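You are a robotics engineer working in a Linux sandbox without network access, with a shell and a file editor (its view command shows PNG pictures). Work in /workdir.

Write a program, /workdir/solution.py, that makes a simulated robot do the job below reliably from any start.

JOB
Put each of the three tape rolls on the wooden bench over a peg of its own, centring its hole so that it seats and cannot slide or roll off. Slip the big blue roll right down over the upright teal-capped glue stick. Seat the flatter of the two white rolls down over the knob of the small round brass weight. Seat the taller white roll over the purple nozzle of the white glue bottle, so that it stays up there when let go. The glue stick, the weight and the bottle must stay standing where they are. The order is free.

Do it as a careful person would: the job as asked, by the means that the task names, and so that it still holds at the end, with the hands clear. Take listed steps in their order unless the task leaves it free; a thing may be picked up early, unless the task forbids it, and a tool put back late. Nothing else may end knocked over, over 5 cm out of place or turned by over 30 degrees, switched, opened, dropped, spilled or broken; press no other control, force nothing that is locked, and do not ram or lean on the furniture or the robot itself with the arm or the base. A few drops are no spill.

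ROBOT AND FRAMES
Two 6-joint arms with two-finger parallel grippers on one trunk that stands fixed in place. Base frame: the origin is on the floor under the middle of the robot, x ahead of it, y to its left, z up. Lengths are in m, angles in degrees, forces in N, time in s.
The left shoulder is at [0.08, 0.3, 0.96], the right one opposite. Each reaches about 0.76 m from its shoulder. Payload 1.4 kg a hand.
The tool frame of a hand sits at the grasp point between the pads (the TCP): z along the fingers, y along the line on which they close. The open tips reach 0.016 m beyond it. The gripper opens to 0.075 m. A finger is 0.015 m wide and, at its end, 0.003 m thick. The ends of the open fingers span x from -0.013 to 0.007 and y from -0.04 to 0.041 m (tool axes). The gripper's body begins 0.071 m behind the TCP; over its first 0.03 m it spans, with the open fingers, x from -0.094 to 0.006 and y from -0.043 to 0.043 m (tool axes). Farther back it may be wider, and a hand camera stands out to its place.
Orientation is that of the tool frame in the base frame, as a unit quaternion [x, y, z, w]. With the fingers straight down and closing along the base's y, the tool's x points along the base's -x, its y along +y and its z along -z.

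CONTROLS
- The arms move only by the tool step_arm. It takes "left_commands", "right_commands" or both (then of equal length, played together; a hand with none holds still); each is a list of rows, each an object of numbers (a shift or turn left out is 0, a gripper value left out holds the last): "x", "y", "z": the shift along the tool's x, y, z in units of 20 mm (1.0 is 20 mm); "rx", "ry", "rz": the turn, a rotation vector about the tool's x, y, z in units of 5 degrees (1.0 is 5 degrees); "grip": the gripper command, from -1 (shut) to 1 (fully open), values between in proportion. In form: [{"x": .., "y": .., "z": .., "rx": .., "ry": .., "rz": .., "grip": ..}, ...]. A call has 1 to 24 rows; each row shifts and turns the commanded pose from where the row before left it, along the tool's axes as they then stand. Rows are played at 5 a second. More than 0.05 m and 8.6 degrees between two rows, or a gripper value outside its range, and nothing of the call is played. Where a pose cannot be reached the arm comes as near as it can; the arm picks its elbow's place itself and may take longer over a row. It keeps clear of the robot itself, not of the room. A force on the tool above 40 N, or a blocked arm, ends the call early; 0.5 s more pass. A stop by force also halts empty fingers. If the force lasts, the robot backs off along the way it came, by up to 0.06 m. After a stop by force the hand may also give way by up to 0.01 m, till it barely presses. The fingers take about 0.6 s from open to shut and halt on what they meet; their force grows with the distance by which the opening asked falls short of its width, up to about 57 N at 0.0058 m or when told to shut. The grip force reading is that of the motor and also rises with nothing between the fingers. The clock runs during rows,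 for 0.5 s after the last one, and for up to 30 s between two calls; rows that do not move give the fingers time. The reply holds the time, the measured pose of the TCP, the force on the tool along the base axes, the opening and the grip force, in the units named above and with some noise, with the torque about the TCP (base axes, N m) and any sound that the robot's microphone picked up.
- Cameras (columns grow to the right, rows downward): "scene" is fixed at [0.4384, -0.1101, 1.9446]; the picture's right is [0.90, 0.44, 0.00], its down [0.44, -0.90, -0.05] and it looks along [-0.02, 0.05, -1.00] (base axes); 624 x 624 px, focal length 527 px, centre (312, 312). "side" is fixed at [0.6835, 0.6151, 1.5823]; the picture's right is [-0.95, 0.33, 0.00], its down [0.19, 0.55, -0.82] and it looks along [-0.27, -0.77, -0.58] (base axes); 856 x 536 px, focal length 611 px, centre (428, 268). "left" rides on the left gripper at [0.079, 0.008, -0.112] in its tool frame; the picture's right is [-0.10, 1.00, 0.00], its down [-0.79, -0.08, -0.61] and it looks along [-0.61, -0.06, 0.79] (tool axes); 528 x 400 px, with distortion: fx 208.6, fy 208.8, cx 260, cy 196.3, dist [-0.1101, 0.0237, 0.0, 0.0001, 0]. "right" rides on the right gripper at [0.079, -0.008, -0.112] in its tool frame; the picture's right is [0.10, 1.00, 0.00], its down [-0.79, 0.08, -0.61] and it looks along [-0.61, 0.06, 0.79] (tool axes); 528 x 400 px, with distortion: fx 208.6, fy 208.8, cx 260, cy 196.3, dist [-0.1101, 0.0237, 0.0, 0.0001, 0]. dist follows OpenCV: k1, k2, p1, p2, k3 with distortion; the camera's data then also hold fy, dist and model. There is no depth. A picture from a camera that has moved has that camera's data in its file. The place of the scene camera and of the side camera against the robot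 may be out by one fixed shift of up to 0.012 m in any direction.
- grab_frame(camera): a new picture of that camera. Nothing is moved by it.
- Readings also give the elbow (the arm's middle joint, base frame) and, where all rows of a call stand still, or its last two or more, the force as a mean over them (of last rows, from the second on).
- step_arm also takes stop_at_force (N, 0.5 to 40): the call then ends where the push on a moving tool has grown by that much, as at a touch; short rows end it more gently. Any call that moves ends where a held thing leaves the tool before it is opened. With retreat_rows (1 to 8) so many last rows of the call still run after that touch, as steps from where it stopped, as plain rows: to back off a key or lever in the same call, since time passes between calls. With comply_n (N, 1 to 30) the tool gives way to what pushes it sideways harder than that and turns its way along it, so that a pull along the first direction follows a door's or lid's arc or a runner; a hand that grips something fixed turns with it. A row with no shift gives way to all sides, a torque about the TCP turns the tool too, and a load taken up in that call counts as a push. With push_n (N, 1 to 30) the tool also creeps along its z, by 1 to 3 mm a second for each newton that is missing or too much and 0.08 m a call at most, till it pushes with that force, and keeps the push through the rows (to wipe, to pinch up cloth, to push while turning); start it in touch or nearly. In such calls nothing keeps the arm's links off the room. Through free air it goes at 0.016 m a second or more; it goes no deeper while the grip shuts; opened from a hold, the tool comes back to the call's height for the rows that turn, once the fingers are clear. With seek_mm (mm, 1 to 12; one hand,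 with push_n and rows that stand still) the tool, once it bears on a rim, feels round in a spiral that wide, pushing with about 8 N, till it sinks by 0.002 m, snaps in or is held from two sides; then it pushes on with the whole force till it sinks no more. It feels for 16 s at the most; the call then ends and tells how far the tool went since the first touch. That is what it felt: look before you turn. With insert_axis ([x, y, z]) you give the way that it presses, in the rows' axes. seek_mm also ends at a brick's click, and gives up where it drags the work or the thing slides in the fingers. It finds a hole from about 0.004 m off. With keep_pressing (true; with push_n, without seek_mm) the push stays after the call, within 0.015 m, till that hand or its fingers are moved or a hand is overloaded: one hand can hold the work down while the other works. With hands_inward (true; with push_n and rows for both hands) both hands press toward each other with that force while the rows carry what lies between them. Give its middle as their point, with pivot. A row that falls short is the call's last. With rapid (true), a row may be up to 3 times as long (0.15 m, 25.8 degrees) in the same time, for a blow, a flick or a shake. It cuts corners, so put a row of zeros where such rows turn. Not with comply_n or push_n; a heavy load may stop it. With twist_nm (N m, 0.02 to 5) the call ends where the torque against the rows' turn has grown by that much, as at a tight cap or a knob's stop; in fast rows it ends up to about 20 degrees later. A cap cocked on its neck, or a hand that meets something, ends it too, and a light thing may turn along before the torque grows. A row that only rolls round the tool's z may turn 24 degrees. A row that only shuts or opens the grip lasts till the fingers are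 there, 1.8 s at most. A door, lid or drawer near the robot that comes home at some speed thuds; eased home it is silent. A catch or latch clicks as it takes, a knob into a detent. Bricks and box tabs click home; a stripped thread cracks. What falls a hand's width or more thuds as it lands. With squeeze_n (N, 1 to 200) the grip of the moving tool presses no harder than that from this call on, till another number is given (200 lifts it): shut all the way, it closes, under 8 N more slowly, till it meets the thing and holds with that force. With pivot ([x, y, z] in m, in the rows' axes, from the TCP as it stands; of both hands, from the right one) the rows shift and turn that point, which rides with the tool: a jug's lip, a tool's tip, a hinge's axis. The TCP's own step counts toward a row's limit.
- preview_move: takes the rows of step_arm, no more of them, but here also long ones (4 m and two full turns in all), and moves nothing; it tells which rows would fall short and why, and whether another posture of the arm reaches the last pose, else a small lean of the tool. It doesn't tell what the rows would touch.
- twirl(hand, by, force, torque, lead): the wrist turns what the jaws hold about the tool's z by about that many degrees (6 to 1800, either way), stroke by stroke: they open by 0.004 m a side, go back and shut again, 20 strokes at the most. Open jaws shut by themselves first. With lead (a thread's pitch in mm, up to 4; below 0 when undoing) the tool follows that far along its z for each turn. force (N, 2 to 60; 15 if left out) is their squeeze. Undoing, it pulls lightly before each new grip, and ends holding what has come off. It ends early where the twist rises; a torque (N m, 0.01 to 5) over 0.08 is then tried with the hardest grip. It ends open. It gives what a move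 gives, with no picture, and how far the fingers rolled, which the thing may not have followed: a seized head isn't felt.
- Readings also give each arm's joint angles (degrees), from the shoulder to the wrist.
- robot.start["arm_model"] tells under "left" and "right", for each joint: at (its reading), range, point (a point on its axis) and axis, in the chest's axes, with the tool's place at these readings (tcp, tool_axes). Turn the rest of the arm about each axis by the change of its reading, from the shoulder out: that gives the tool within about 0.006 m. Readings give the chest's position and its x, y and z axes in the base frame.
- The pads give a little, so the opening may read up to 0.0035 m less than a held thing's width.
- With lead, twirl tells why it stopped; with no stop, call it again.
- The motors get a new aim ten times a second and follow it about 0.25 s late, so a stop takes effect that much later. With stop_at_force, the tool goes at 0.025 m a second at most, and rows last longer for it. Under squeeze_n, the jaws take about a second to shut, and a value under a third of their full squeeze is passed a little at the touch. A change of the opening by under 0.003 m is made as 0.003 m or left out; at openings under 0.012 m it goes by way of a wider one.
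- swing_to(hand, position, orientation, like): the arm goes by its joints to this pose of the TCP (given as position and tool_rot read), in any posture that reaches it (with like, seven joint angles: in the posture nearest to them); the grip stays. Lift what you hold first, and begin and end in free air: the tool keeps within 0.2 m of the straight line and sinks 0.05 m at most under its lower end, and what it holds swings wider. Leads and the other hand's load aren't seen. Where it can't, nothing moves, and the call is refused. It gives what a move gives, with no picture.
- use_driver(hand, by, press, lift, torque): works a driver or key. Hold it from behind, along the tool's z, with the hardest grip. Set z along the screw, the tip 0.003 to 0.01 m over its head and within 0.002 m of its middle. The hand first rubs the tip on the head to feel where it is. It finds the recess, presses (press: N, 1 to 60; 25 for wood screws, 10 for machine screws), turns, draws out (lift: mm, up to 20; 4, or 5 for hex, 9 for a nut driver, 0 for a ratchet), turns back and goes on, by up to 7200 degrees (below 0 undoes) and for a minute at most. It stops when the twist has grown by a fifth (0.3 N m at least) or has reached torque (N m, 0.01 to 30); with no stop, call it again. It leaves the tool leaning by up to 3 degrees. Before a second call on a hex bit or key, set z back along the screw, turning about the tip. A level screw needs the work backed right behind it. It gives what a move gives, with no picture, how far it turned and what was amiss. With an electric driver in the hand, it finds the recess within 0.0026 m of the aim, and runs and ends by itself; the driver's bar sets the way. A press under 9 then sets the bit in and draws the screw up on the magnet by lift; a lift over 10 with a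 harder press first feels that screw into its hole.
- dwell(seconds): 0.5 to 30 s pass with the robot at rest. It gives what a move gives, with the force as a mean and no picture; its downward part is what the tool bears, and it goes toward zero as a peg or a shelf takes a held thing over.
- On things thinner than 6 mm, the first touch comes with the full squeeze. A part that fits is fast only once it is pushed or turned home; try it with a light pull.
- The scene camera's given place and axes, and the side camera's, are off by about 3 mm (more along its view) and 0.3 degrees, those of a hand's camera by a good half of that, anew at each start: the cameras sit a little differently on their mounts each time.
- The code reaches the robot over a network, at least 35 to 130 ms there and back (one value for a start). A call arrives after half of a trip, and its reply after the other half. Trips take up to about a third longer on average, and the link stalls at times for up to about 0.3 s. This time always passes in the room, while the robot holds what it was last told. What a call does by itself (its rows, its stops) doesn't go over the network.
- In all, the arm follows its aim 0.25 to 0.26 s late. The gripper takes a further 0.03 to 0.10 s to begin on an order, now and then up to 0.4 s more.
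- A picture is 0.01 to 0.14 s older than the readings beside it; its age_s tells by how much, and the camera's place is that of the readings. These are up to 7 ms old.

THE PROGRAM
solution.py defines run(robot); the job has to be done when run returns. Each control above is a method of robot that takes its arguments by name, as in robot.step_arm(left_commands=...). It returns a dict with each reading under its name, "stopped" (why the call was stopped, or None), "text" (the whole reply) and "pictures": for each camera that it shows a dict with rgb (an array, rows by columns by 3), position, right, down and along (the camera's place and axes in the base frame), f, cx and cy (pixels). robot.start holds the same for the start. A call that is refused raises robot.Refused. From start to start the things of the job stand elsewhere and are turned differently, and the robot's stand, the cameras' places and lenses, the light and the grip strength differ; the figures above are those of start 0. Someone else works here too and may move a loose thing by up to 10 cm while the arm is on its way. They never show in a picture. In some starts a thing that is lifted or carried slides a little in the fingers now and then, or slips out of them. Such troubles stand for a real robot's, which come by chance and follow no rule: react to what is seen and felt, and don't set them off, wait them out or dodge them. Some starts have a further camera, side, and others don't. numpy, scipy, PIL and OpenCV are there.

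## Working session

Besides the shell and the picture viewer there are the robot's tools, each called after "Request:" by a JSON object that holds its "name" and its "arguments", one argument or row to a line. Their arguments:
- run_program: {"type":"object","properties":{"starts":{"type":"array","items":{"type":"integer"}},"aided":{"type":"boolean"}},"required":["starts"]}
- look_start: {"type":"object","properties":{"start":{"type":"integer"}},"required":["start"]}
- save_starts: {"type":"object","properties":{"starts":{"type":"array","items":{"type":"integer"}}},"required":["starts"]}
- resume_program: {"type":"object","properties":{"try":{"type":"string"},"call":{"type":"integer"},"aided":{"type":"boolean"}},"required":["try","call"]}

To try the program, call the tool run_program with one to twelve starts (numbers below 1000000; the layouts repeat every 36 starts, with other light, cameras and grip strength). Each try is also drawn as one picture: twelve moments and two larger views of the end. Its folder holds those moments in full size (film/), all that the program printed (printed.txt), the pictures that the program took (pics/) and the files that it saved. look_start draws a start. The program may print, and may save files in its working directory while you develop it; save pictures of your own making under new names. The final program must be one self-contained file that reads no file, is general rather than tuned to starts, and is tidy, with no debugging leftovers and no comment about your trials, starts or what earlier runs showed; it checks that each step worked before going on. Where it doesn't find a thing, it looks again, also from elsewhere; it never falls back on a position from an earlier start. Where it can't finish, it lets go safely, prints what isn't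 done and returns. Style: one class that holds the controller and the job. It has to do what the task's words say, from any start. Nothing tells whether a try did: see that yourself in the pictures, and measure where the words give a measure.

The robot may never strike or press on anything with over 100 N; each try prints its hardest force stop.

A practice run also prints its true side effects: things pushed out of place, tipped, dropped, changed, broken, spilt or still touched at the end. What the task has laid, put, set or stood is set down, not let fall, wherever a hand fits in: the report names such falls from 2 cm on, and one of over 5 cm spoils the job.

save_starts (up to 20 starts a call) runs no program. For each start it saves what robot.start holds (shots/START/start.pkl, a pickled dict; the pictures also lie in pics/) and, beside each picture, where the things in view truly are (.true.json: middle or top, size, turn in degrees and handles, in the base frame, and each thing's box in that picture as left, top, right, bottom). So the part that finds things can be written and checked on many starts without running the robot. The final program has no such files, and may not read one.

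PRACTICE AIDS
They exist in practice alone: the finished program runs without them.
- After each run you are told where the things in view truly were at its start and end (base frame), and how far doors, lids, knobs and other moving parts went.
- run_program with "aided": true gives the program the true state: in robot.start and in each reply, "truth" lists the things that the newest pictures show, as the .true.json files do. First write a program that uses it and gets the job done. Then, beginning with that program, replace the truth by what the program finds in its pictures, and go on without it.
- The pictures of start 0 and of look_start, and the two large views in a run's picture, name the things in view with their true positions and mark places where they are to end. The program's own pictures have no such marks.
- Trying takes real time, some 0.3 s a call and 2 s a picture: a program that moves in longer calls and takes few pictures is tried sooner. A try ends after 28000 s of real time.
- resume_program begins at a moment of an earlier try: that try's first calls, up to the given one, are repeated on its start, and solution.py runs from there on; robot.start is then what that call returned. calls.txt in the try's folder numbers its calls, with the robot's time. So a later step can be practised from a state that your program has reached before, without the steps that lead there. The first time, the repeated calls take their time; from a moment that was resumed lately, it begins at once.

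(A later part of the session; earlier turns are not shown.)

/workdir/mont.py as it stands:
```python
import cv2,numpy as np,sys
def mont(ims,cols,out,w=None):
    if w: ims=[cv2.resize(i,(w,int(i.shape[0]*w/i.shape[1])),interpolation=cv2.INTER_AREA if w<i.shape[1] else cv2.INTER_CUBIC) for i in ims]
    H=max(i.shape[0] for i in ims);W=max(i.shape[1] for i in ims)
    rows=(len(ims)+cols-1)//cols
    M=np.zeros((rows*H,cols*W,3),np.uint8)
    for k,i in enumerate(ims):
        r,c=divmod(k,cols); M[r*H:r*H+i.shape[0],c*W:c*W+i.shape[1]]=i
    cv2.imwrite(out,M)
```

View /workdir/v/scene0.png

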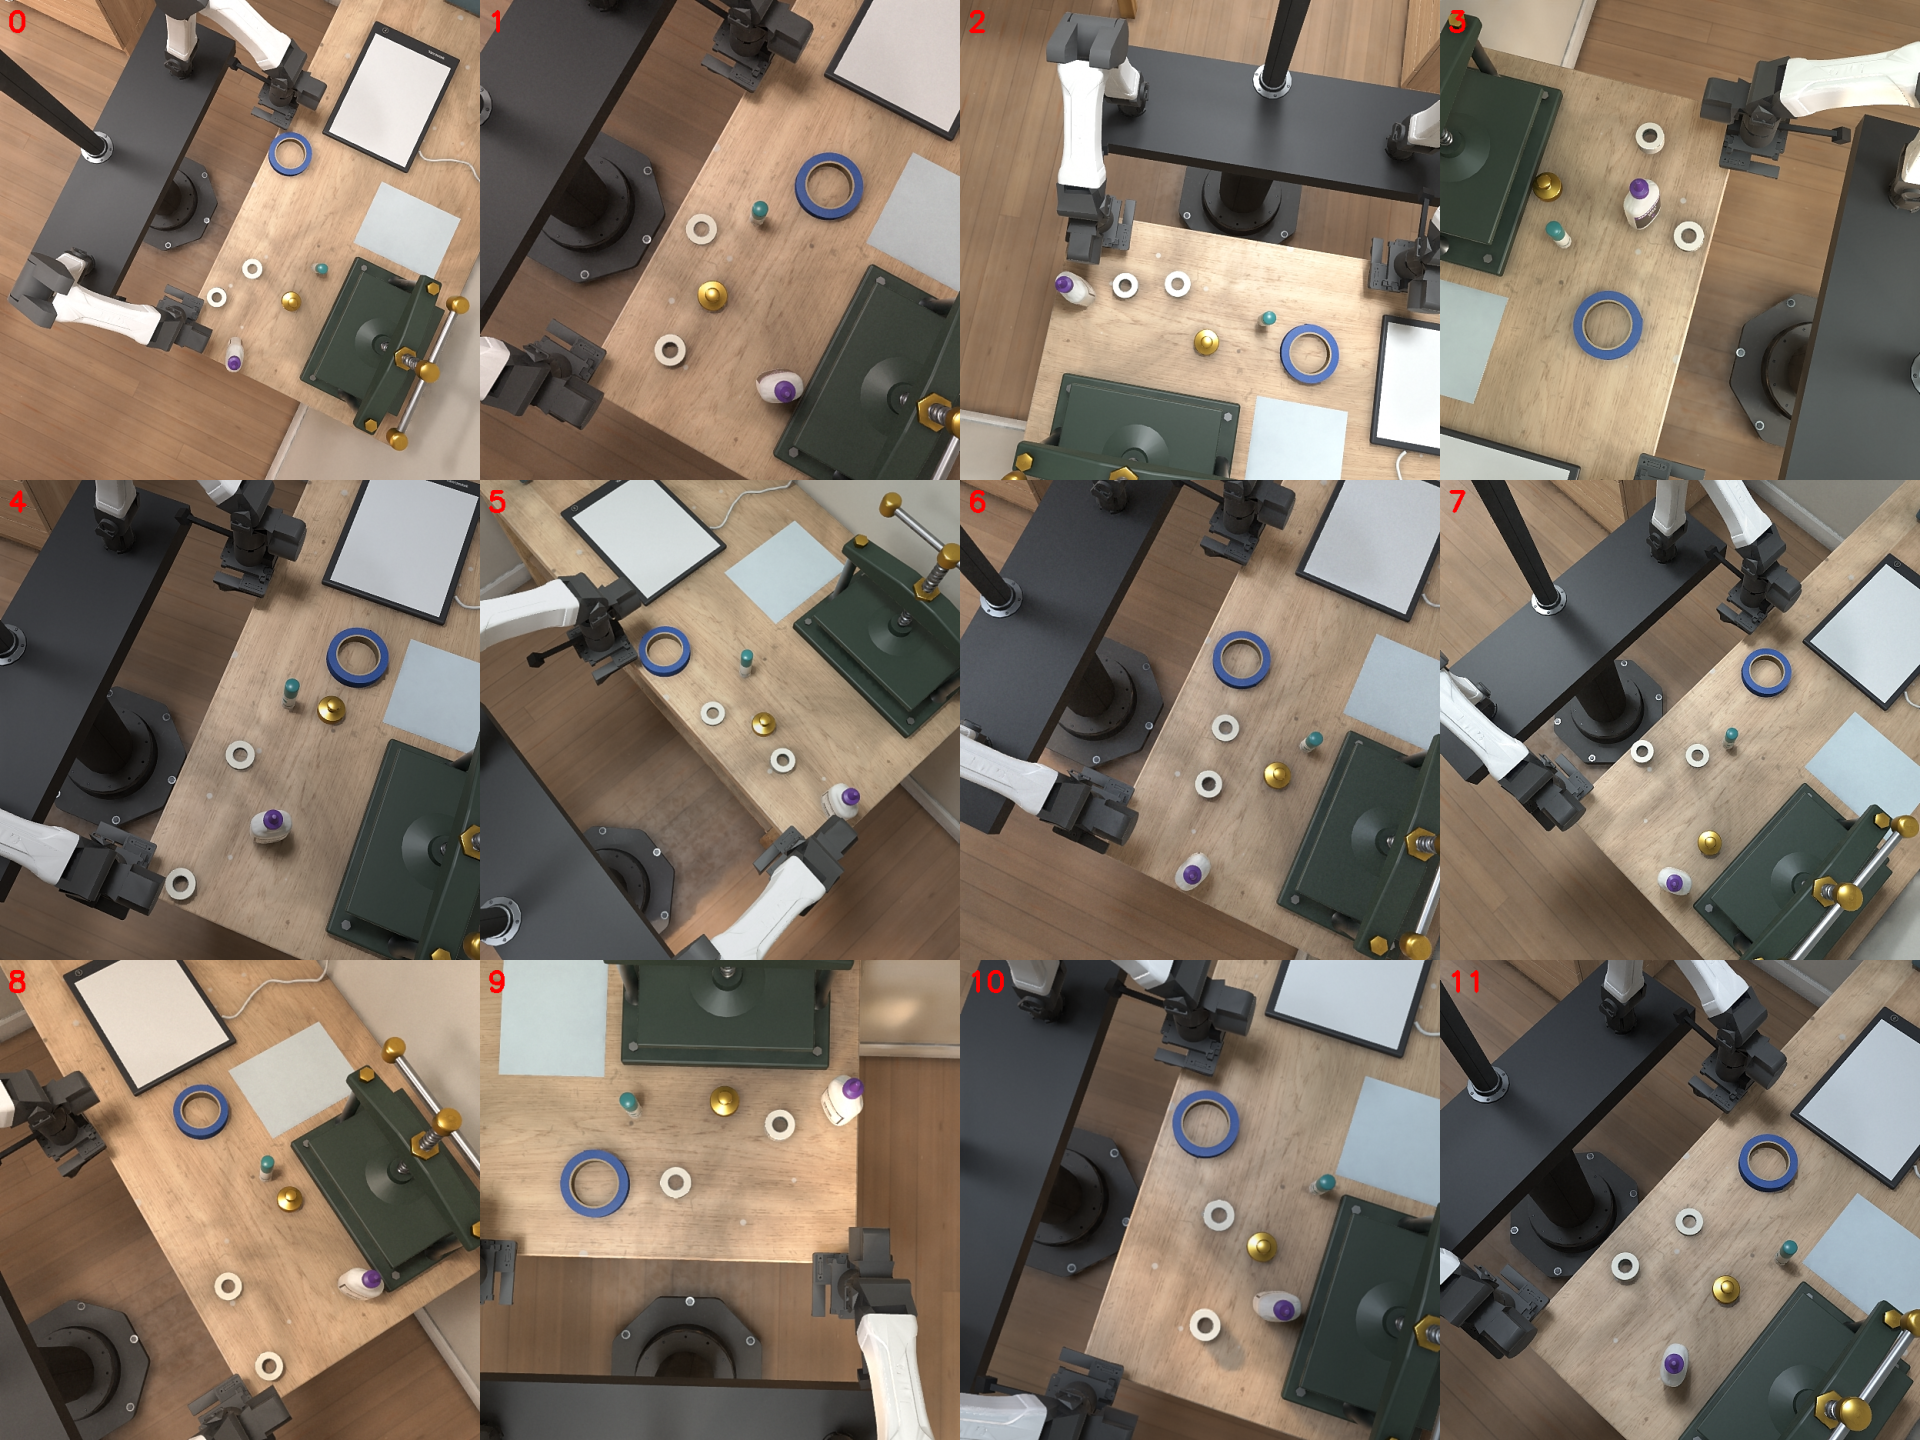

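View /workdir/v/side.png

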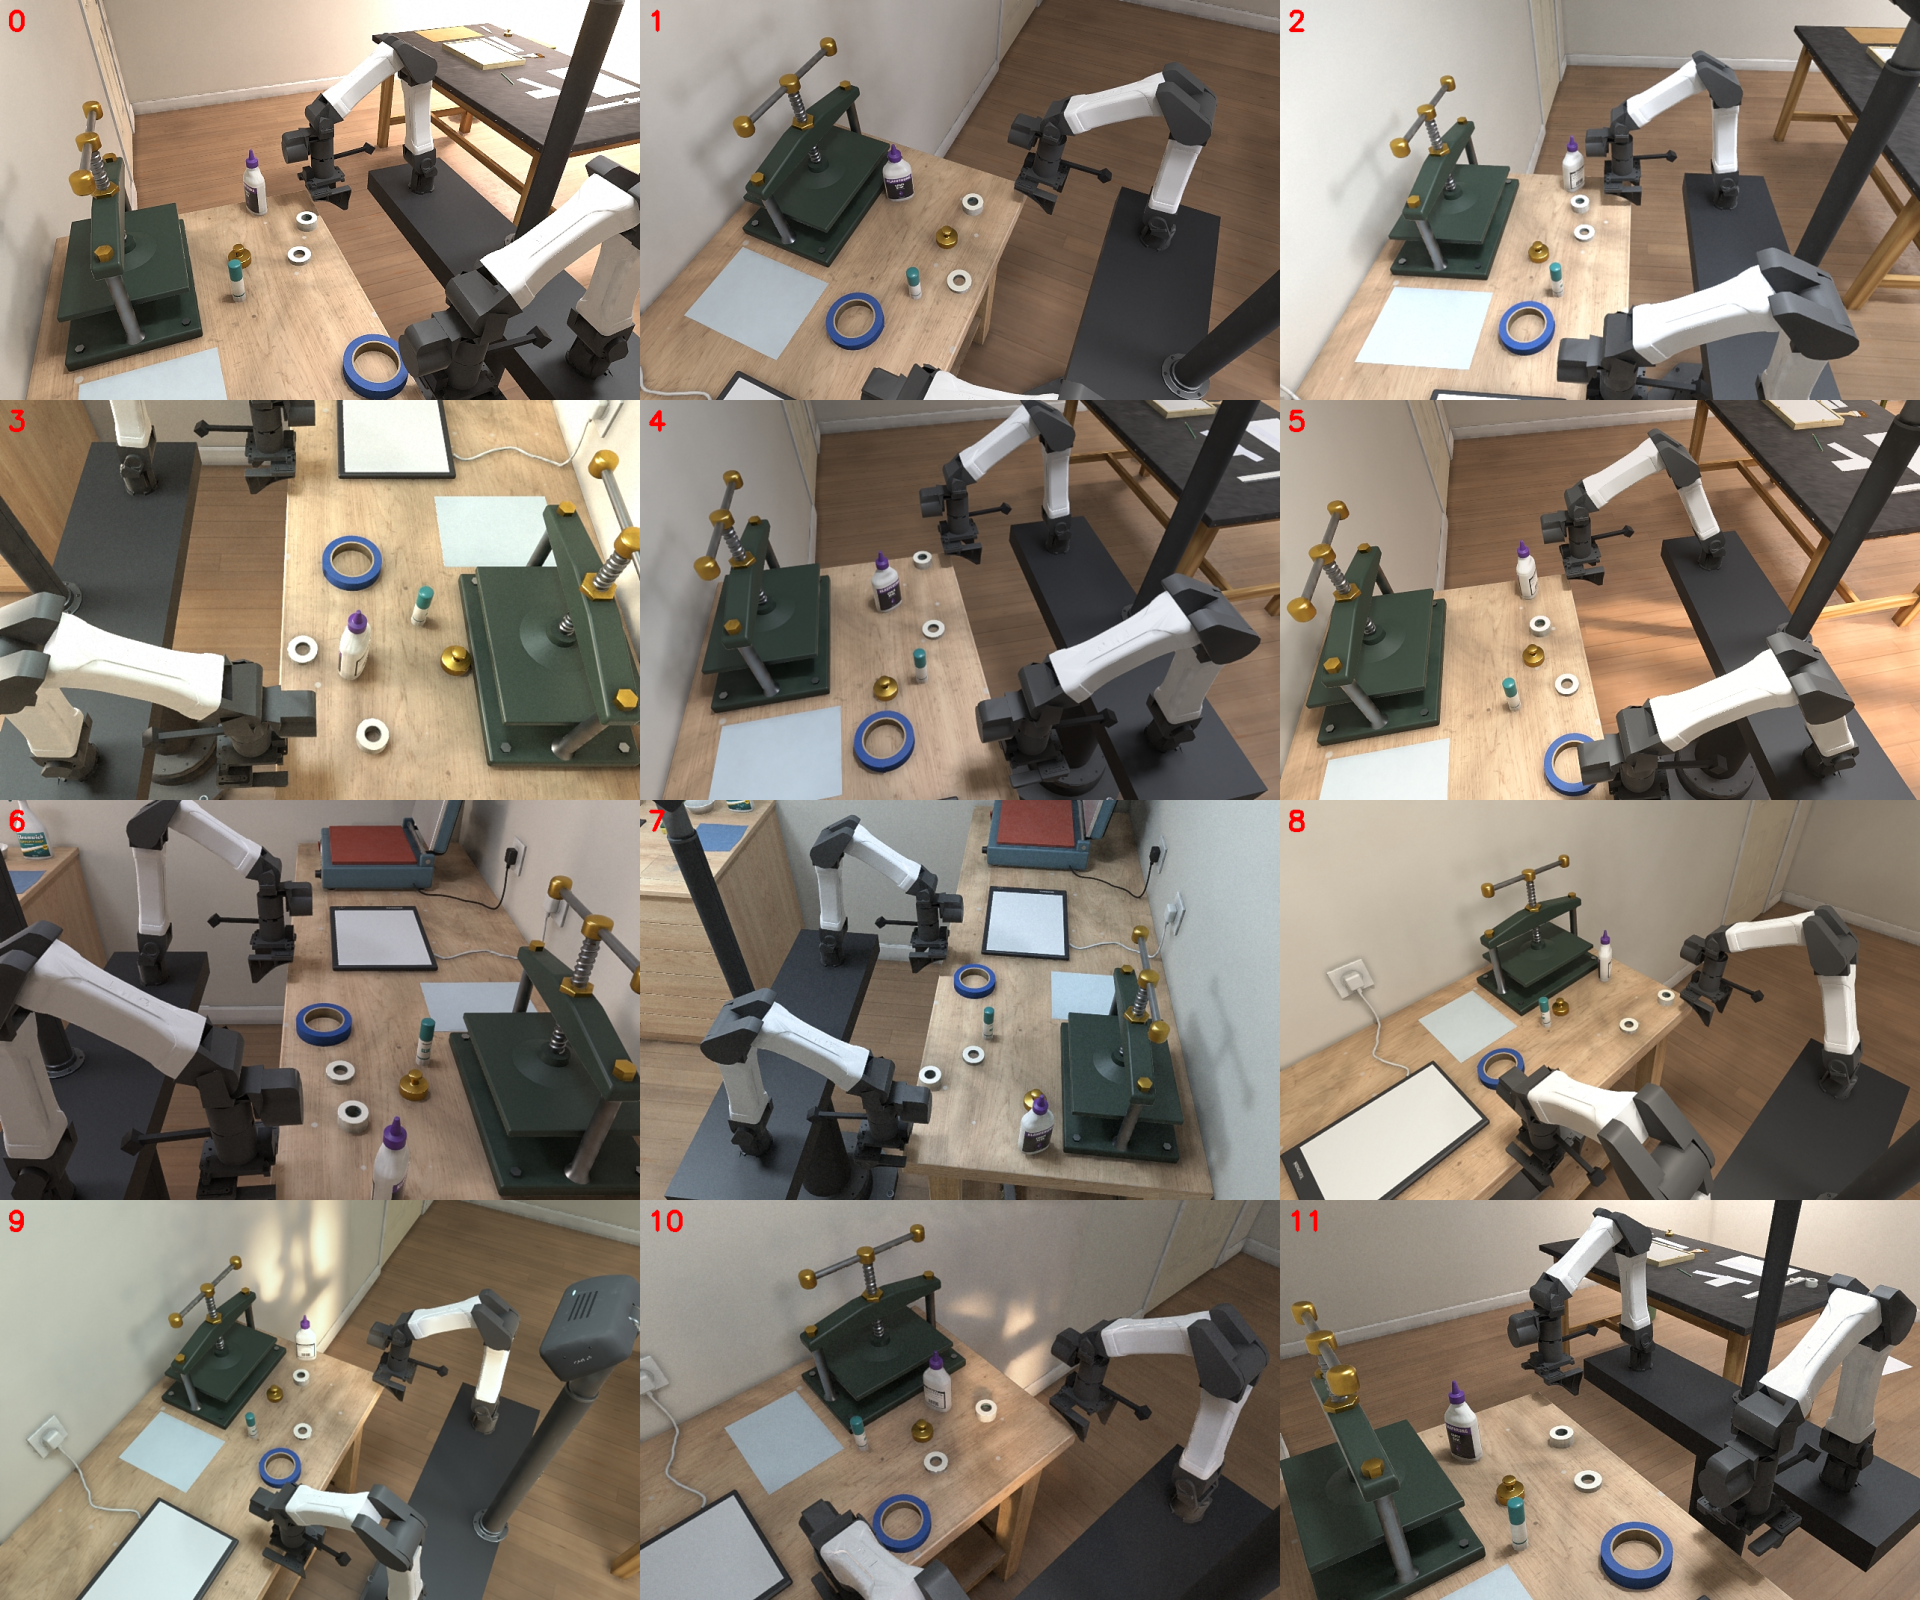

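View /workdir/v/scene1.png

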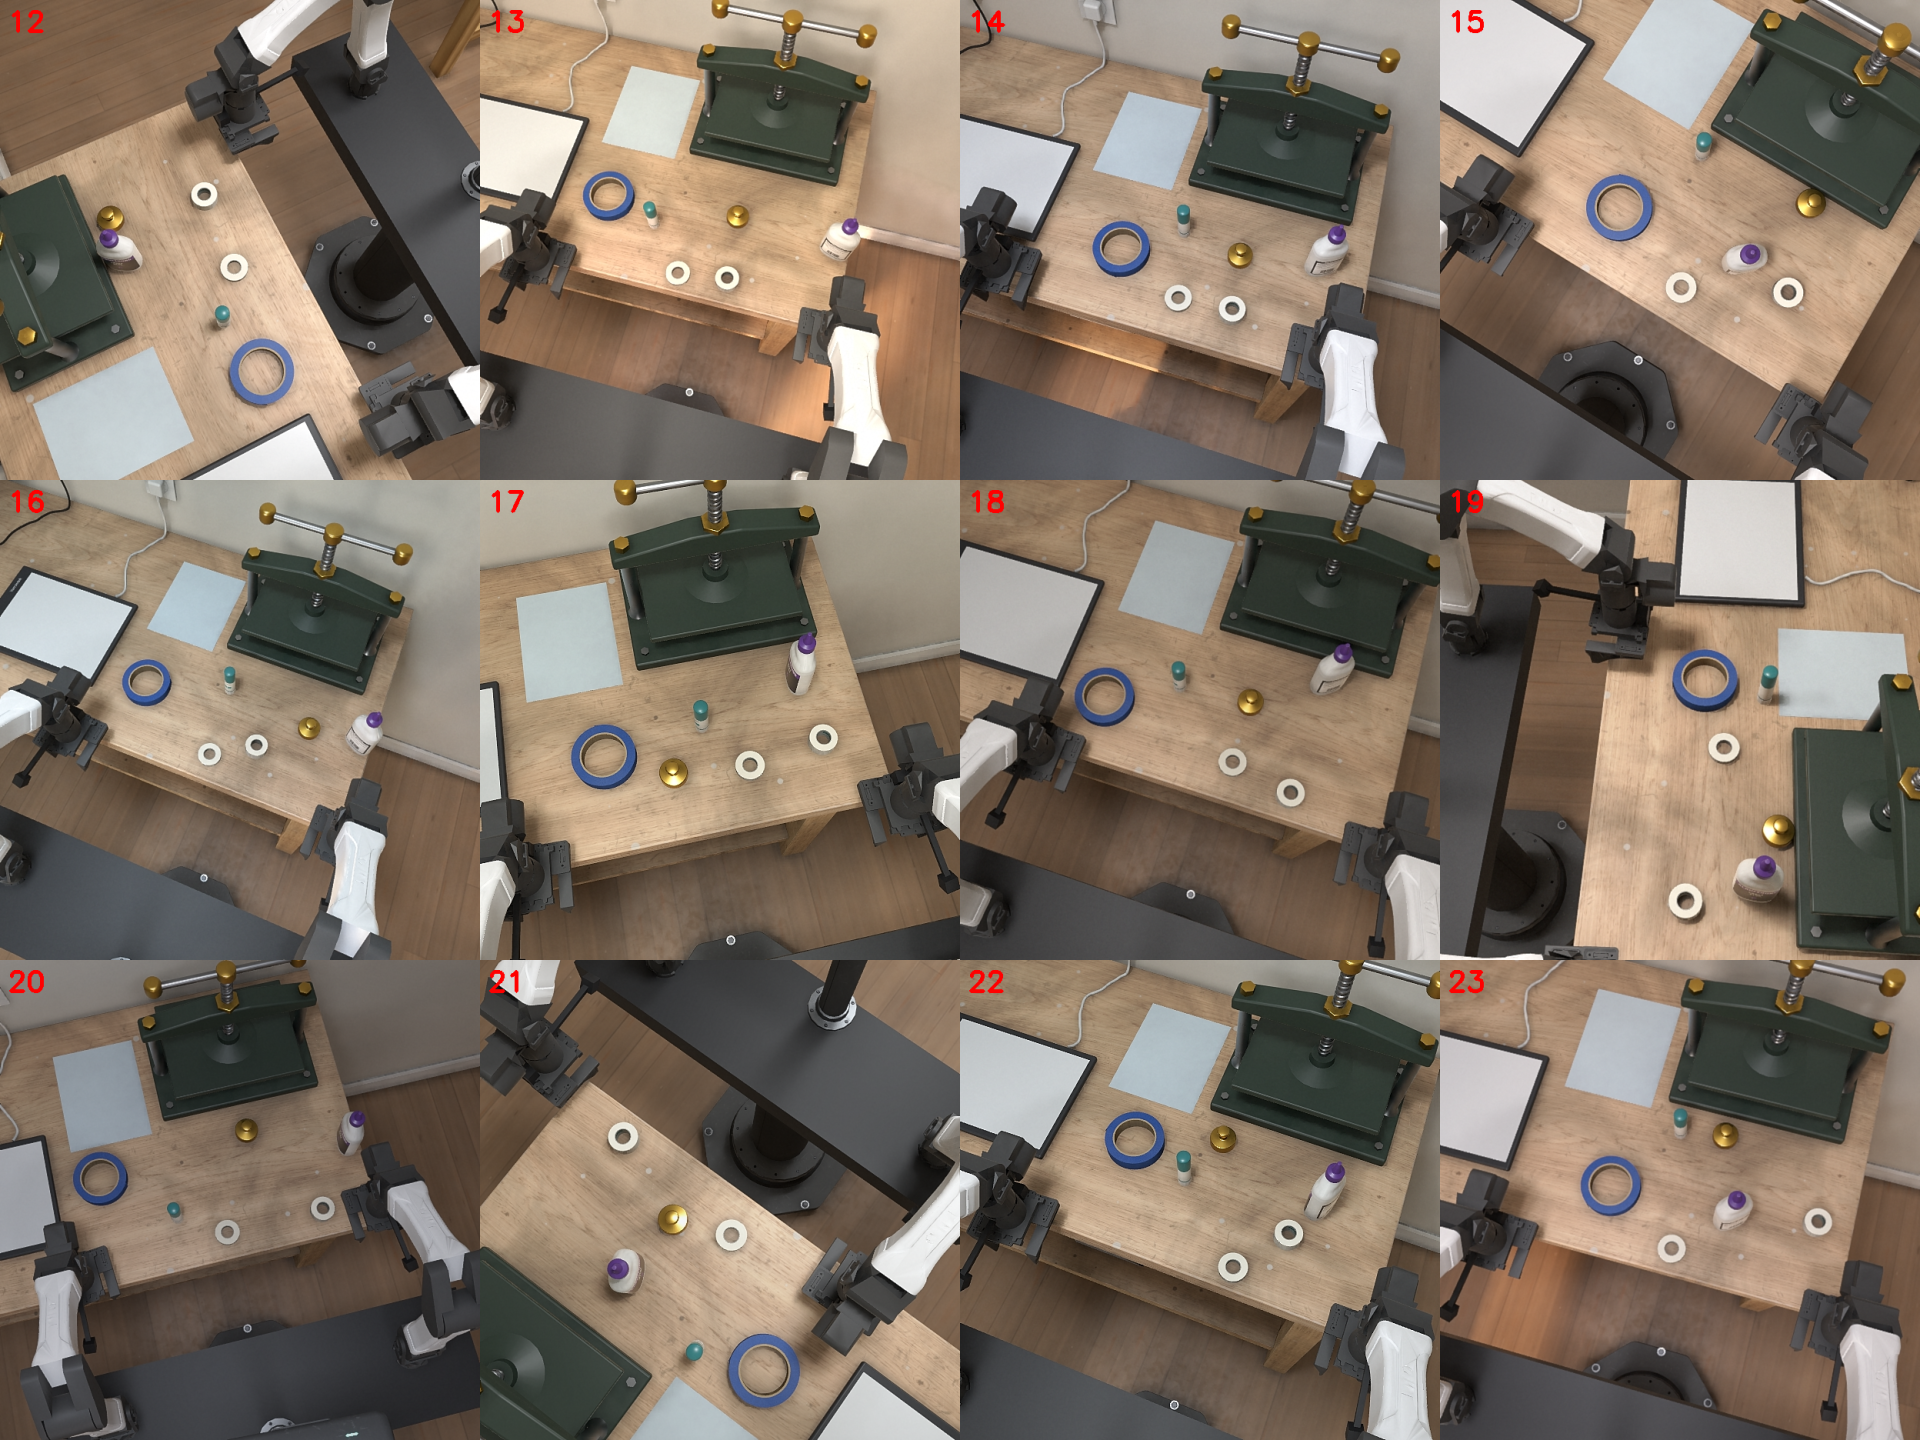

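View /workdir/v/scene2.png

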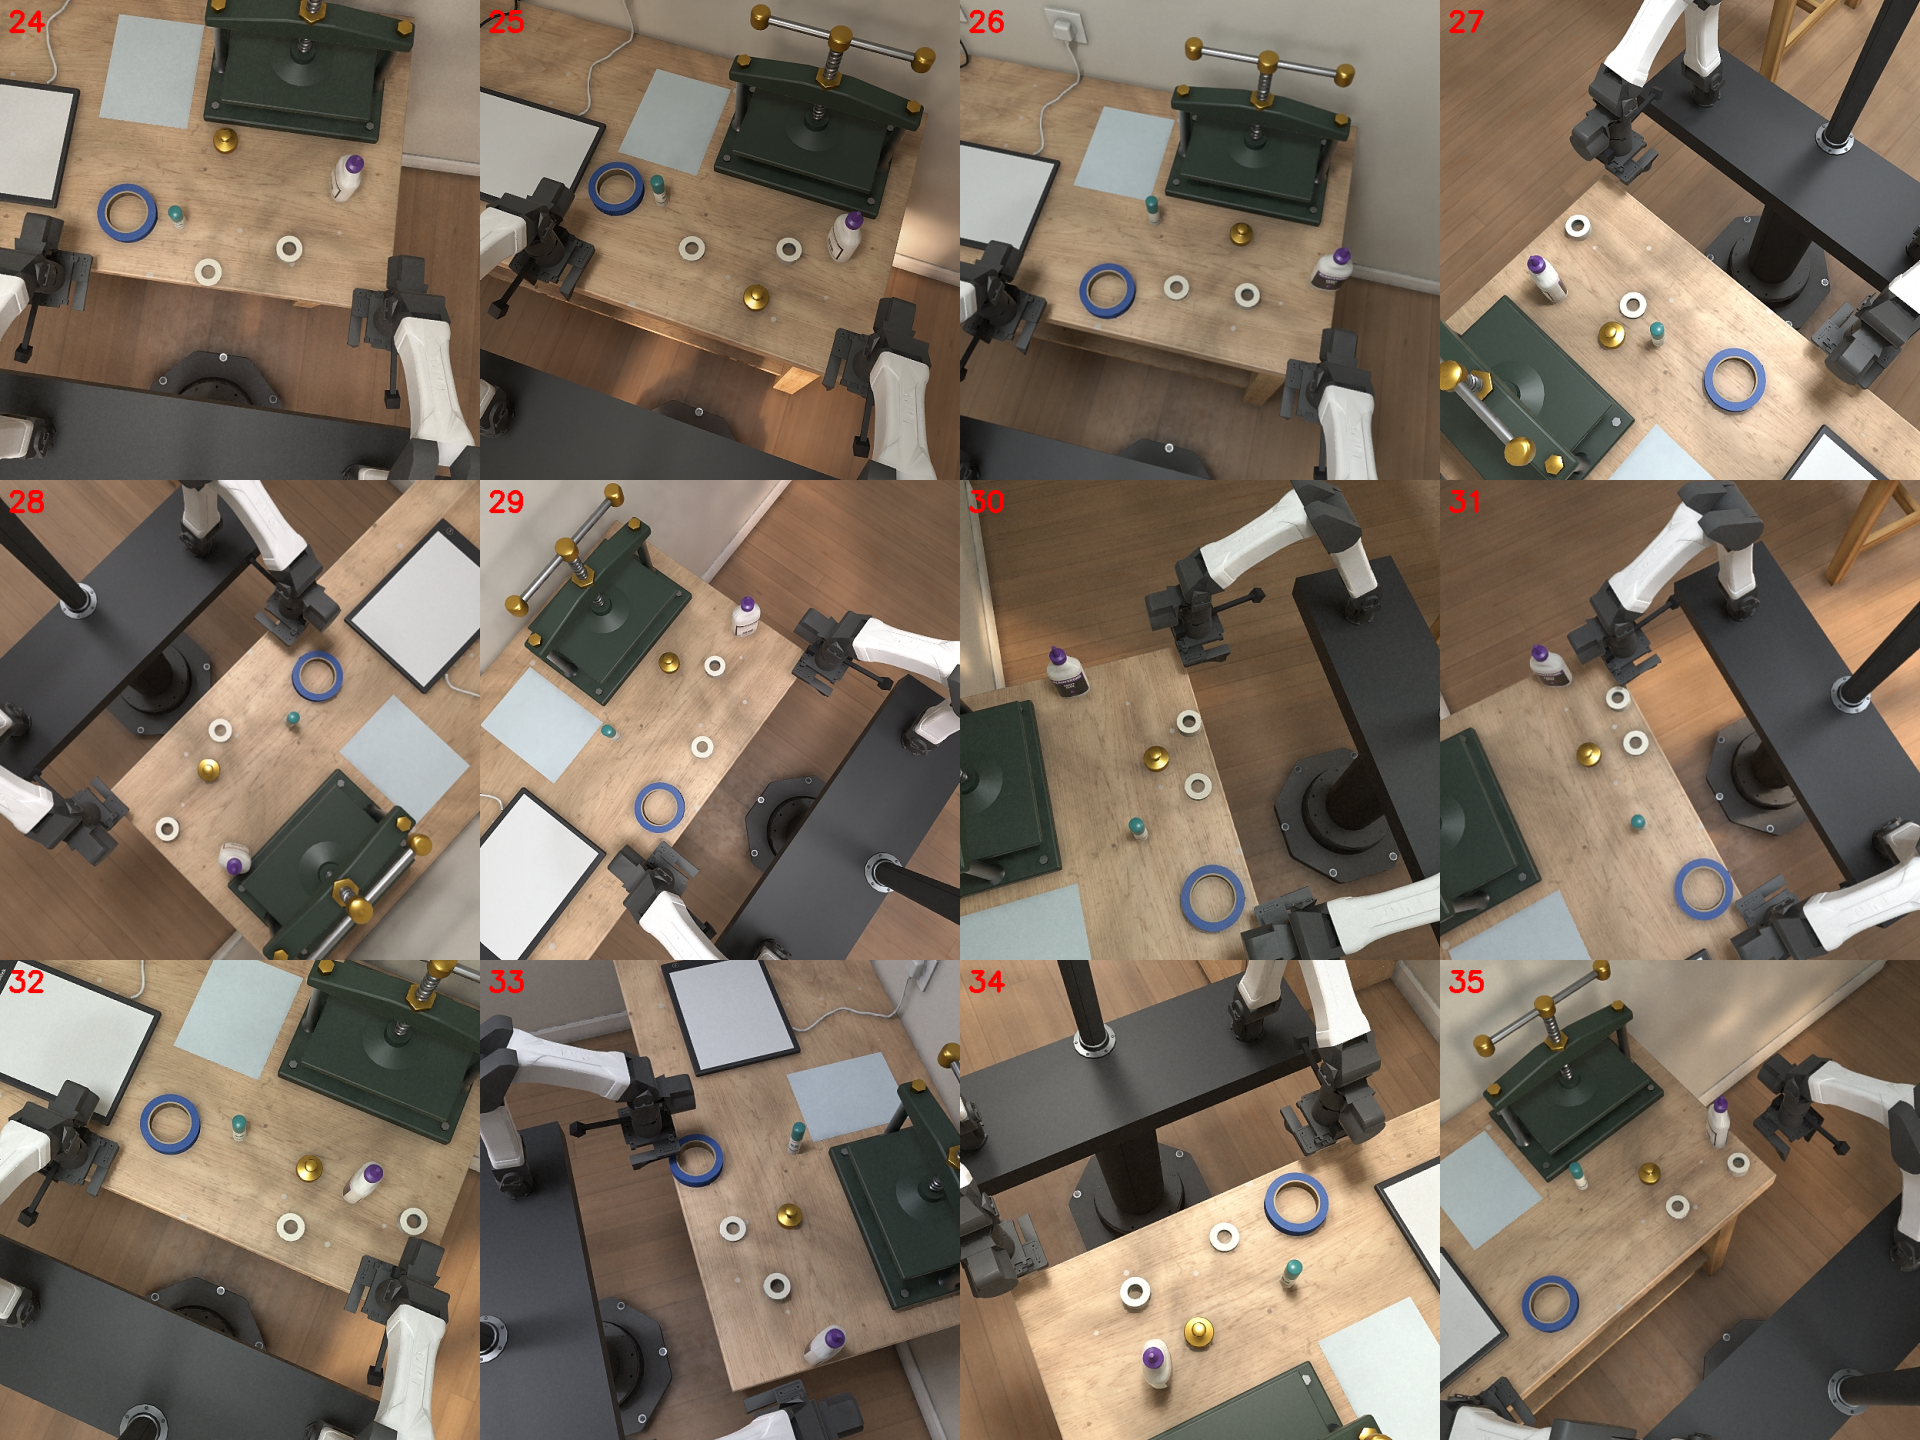

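```bash
cd /workdir; python3 -c "
from mont import *
import json
N=['masking tape','glue stick','narrow tape roll','brass paper weight','medium tape roll','glue bottle']
ims=[]
for s in [3,6,11,4]:
  i=cv2.imread(f'shots/{s}/pics/000_side.png')
  t={x['name']:x for x in json.load(open(f'shots/{s}/pics/000_side.true.json'))['things']}
  for n in N:
    l,tp,r,b=t[n]['box']; c=((l+r)/2,(tp+b)/2); h=max(r-l,b-tp)+16
    ims.append(cv2.resize(cv2.getRectSubPix(i,(h,h),c),(300,300),interpolation=cv2.INTER_CUBIC))
mont(ims,6,'v/crops.png')
"
```

```text
(no output)
```

View /workdir/v/crops.png

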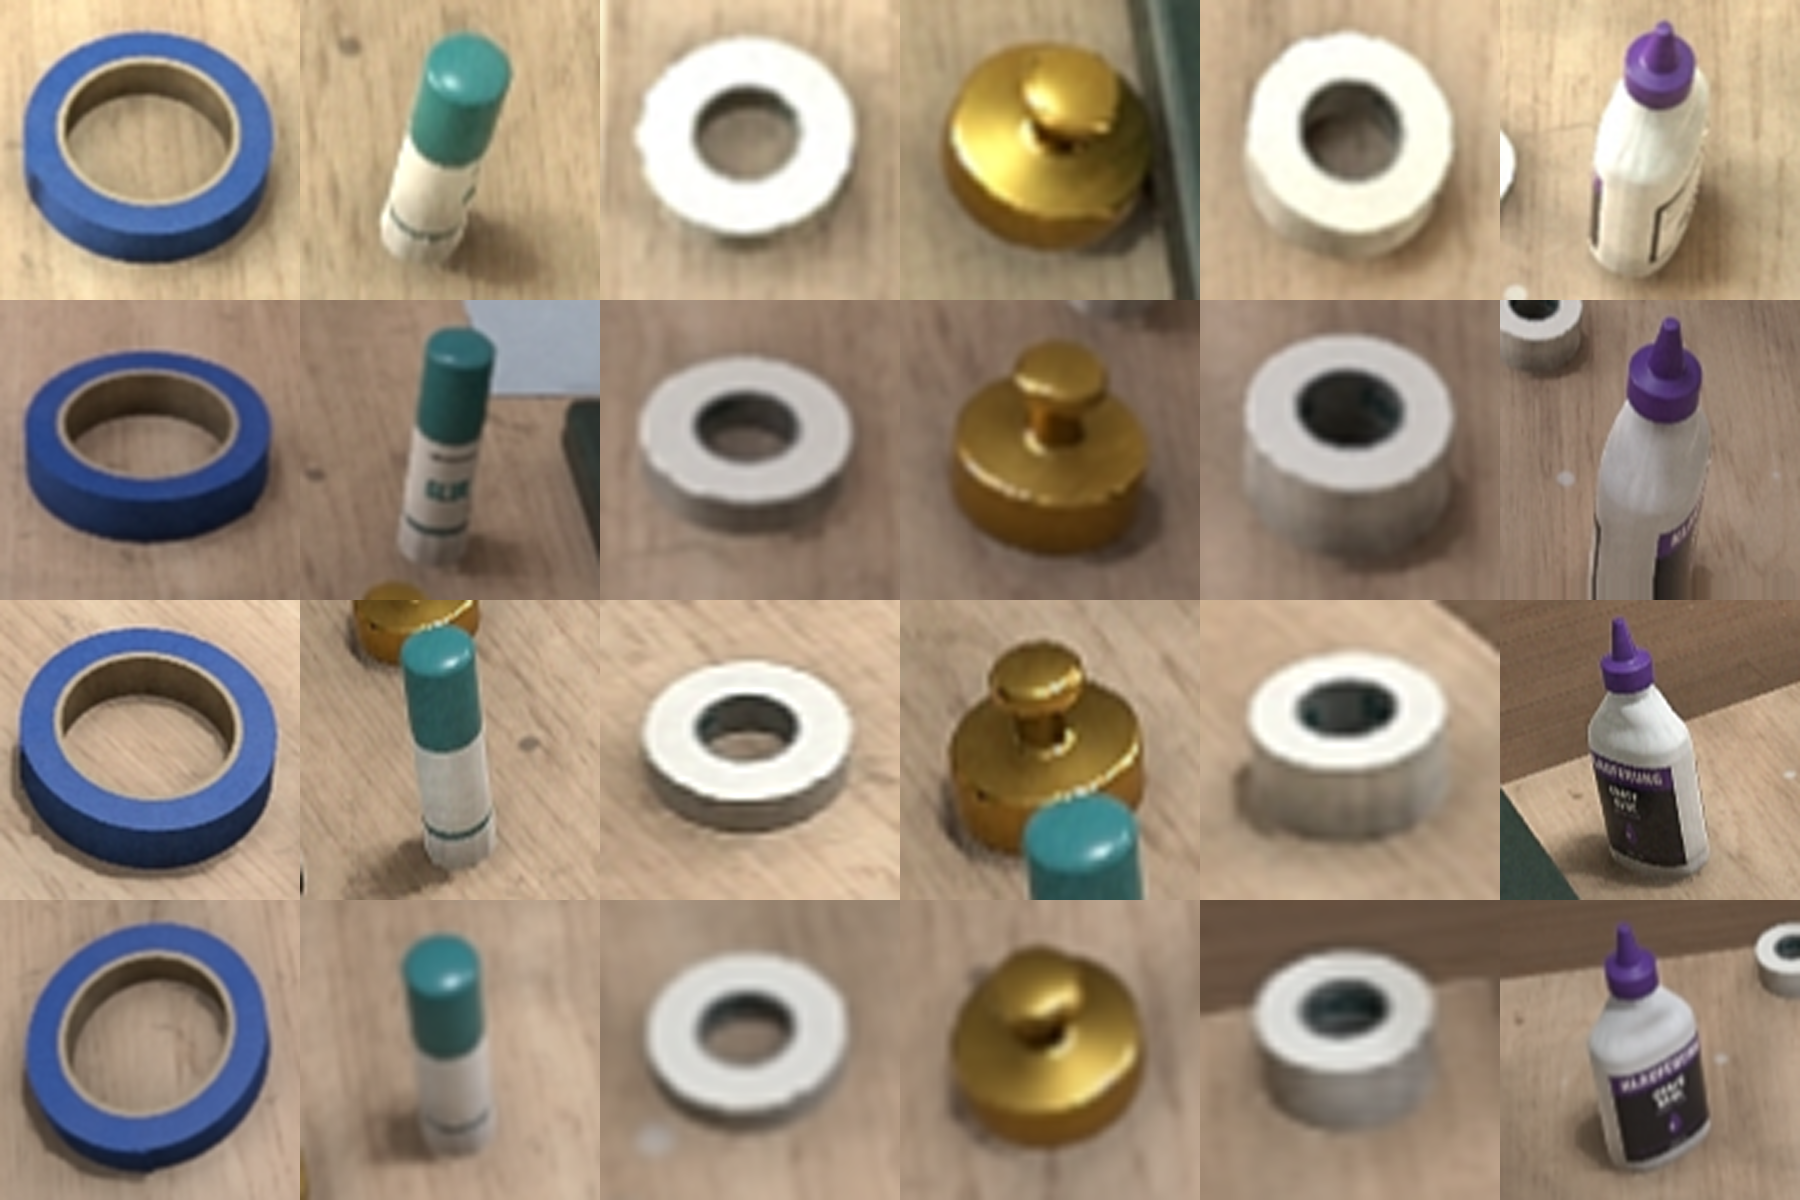

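```bash
cd /workdir; cat > reach.py <<'E'
import json,numpy as np
N=["masking tape","glue stick","narrow tape roll","brass paper weight","medium tape roll","glue bottle"]
def need(r,z,L=0.505,ext=0.008):
    for th in range(0,90):
        t=np.radians(th)
        wr=r-(0.2405+ext)*np.sin(t)+0.044*np.cos(t)-0.02; h=z+(0.2405+ext)*np.cos(t)+0.044*np.sin(t)-0.96
        if np.hypot(wr,h)<L: return th
    return 99
Z=[0.90,1.01,0.89,0.945,0.895,1.08]
for s in range(36):
    t={x['name']:x for x in json.load(open(f'shots/{s}/pics/000_scene.true.json'))['things']}
    o=[]
    for n,z in zip(N,Z):
        c=np.array(t[n]['centre'][:2])
        o.append('%2d/%2d'%(need(np.linalg.norm(c-[0.06,0.3]),z),need(np.linalg.norm(c-[0.06,-0.3]),z)))
    print('%2d'%s,' blue',o[0],o[1],' narrow',o[2],o[3],' medium',o[4],o[5])
E
python3 reach.py; python3 -c "
import cv2
a=cv2.imread('shots/6/pics/000_side.png')[130:536,80:480]
b=cv2.imread('shots/0/pics/000_right.png')
from mont import *
mont([cv2.resize(a,None,fx=2,fy=2,interpolation=cv2.INTER_CUBIC),cv2.resize(b,None,fx=2,fy=2,interpolation=cv2.INTER_CUBIC)],2,'v/a.png')"
```

```text
 0  blue  0/40 58/50  narrow 31/ 2 62/31  medium 42/ 0 99/31
 1  blue 22/59 27/40  narrow  7/ 7 36/16  medium 46/ 0 99/57
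 2  blue 13/48 25/37  narrow 29/ 0 39/29  medium 50/ 0 99/25
 3  blue 14/30 59/49  narrow 23/ 0 80/47  medium 70/ 6 59/32
 4  blue 24/73 26/44  narrow 19/ 9 32/53  medium 60/ 0 69/41
 5  blue 12/62 52/66  narrow 21/31 47/38  medium 50/22 99/42
 6  blue  4/24 60/55  narrow 26/11 58/37  medium 46/ 5 99/34
 7  blue  0/50 34/41  narrow 24/16 73/40  medium 22/ 0 99/52
 8  blue 41/99 71/86  narrow 41/20 78/74  medium 70/ 9 99/76
 9  blue  8/37 49/61  narrow 23/19 63/43  medium 67/26 99/51
10  blue  0/32 41/67  narrow 10/19 33/35  medium 40/ 6 66/52
11  blue  5/58 51/70  narrow 11/21 46/43  medium 26/ 0 88/51
12  blue 12/45 38/44  narrow 24/12 99/40  medium 47/ 0 99/59
13  blue 13/64 25/48  narrow  0/ 9 45/32  medium 19/ 0 99/36
14  blue  2/32 39/41  narrow  6/ 0 43/18  medium 24/ 0 99/35
15  blue  6/40 54/69  narrow 12/ 6 80/48  medium 49/ 9 56/40
16  blue 11/61 47/53  narrow  6/10 62/25  medium 29/ 9 99/42
17  blue 15/52 46/43  narrow 27/ 7 18/30  medium 53/ 1 99/50
18  blue  0/58 33/57  narrow 14/ 8 40/36  medium 28/ 0 99/58
19  blue  2/54 38/79  narrow 18/39 53/44  medium 41/ 2 72/47
20  blue 14/69 11/36  narrow  0/ 0 51/33  medium 33/ 0 99/30
21  blue 10/74 33/66  narrow  0/18 13/15  medium 23/ 0 49/50
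22  blue 21/64 33/48  narrow 15/ 0 48/56  medium 40/ 7 78/44
23  blue  8/41 54/63  narrow  6/ 6 60/51  medium 67/ 9 54/36
24  blue  1/49 22/43  narrow  0/ 7 53/60  medium 31/ 1 99/47
25  blue 11/72 29/62  narrow  7/24 24/ 0  medium 41/14 82/41
26  blue  0/33 49/67  narrow 19/20 65/43  medium 41/ 8 99/41
27  blue 11/50 42/46  narrow 37/23 53/42  medium 64/ 2 99/51
28  blue  0/57 22/51  narrow  2/ 6 26/ 9  medium 50/ 0 82/51
29  blue  0/41 47/71  narrow 10/15 63/43  medium 50/16 99/36
30  blue 14/61 53/66  narrow 24/24 49/34  medium 39/ 8 99/66
31  blue  0/40 27/34  narrow 25/ 0 47/14  medium 41/ 0 99/27
32  blue  0/44 30/42  narrow 18/ 0 38/17  medium 72/ 0 68/31
33  blue  0/47 43/99  narrow  4/23 32/46  medium 30/15 74/37
34  blue  0/43 35/58  narrow  6/20 47/35  medium 35/ 4 77/50
35  blue  0/83 49/76  narrow 13/15 37/37  medium 36/ 0 71/36
```

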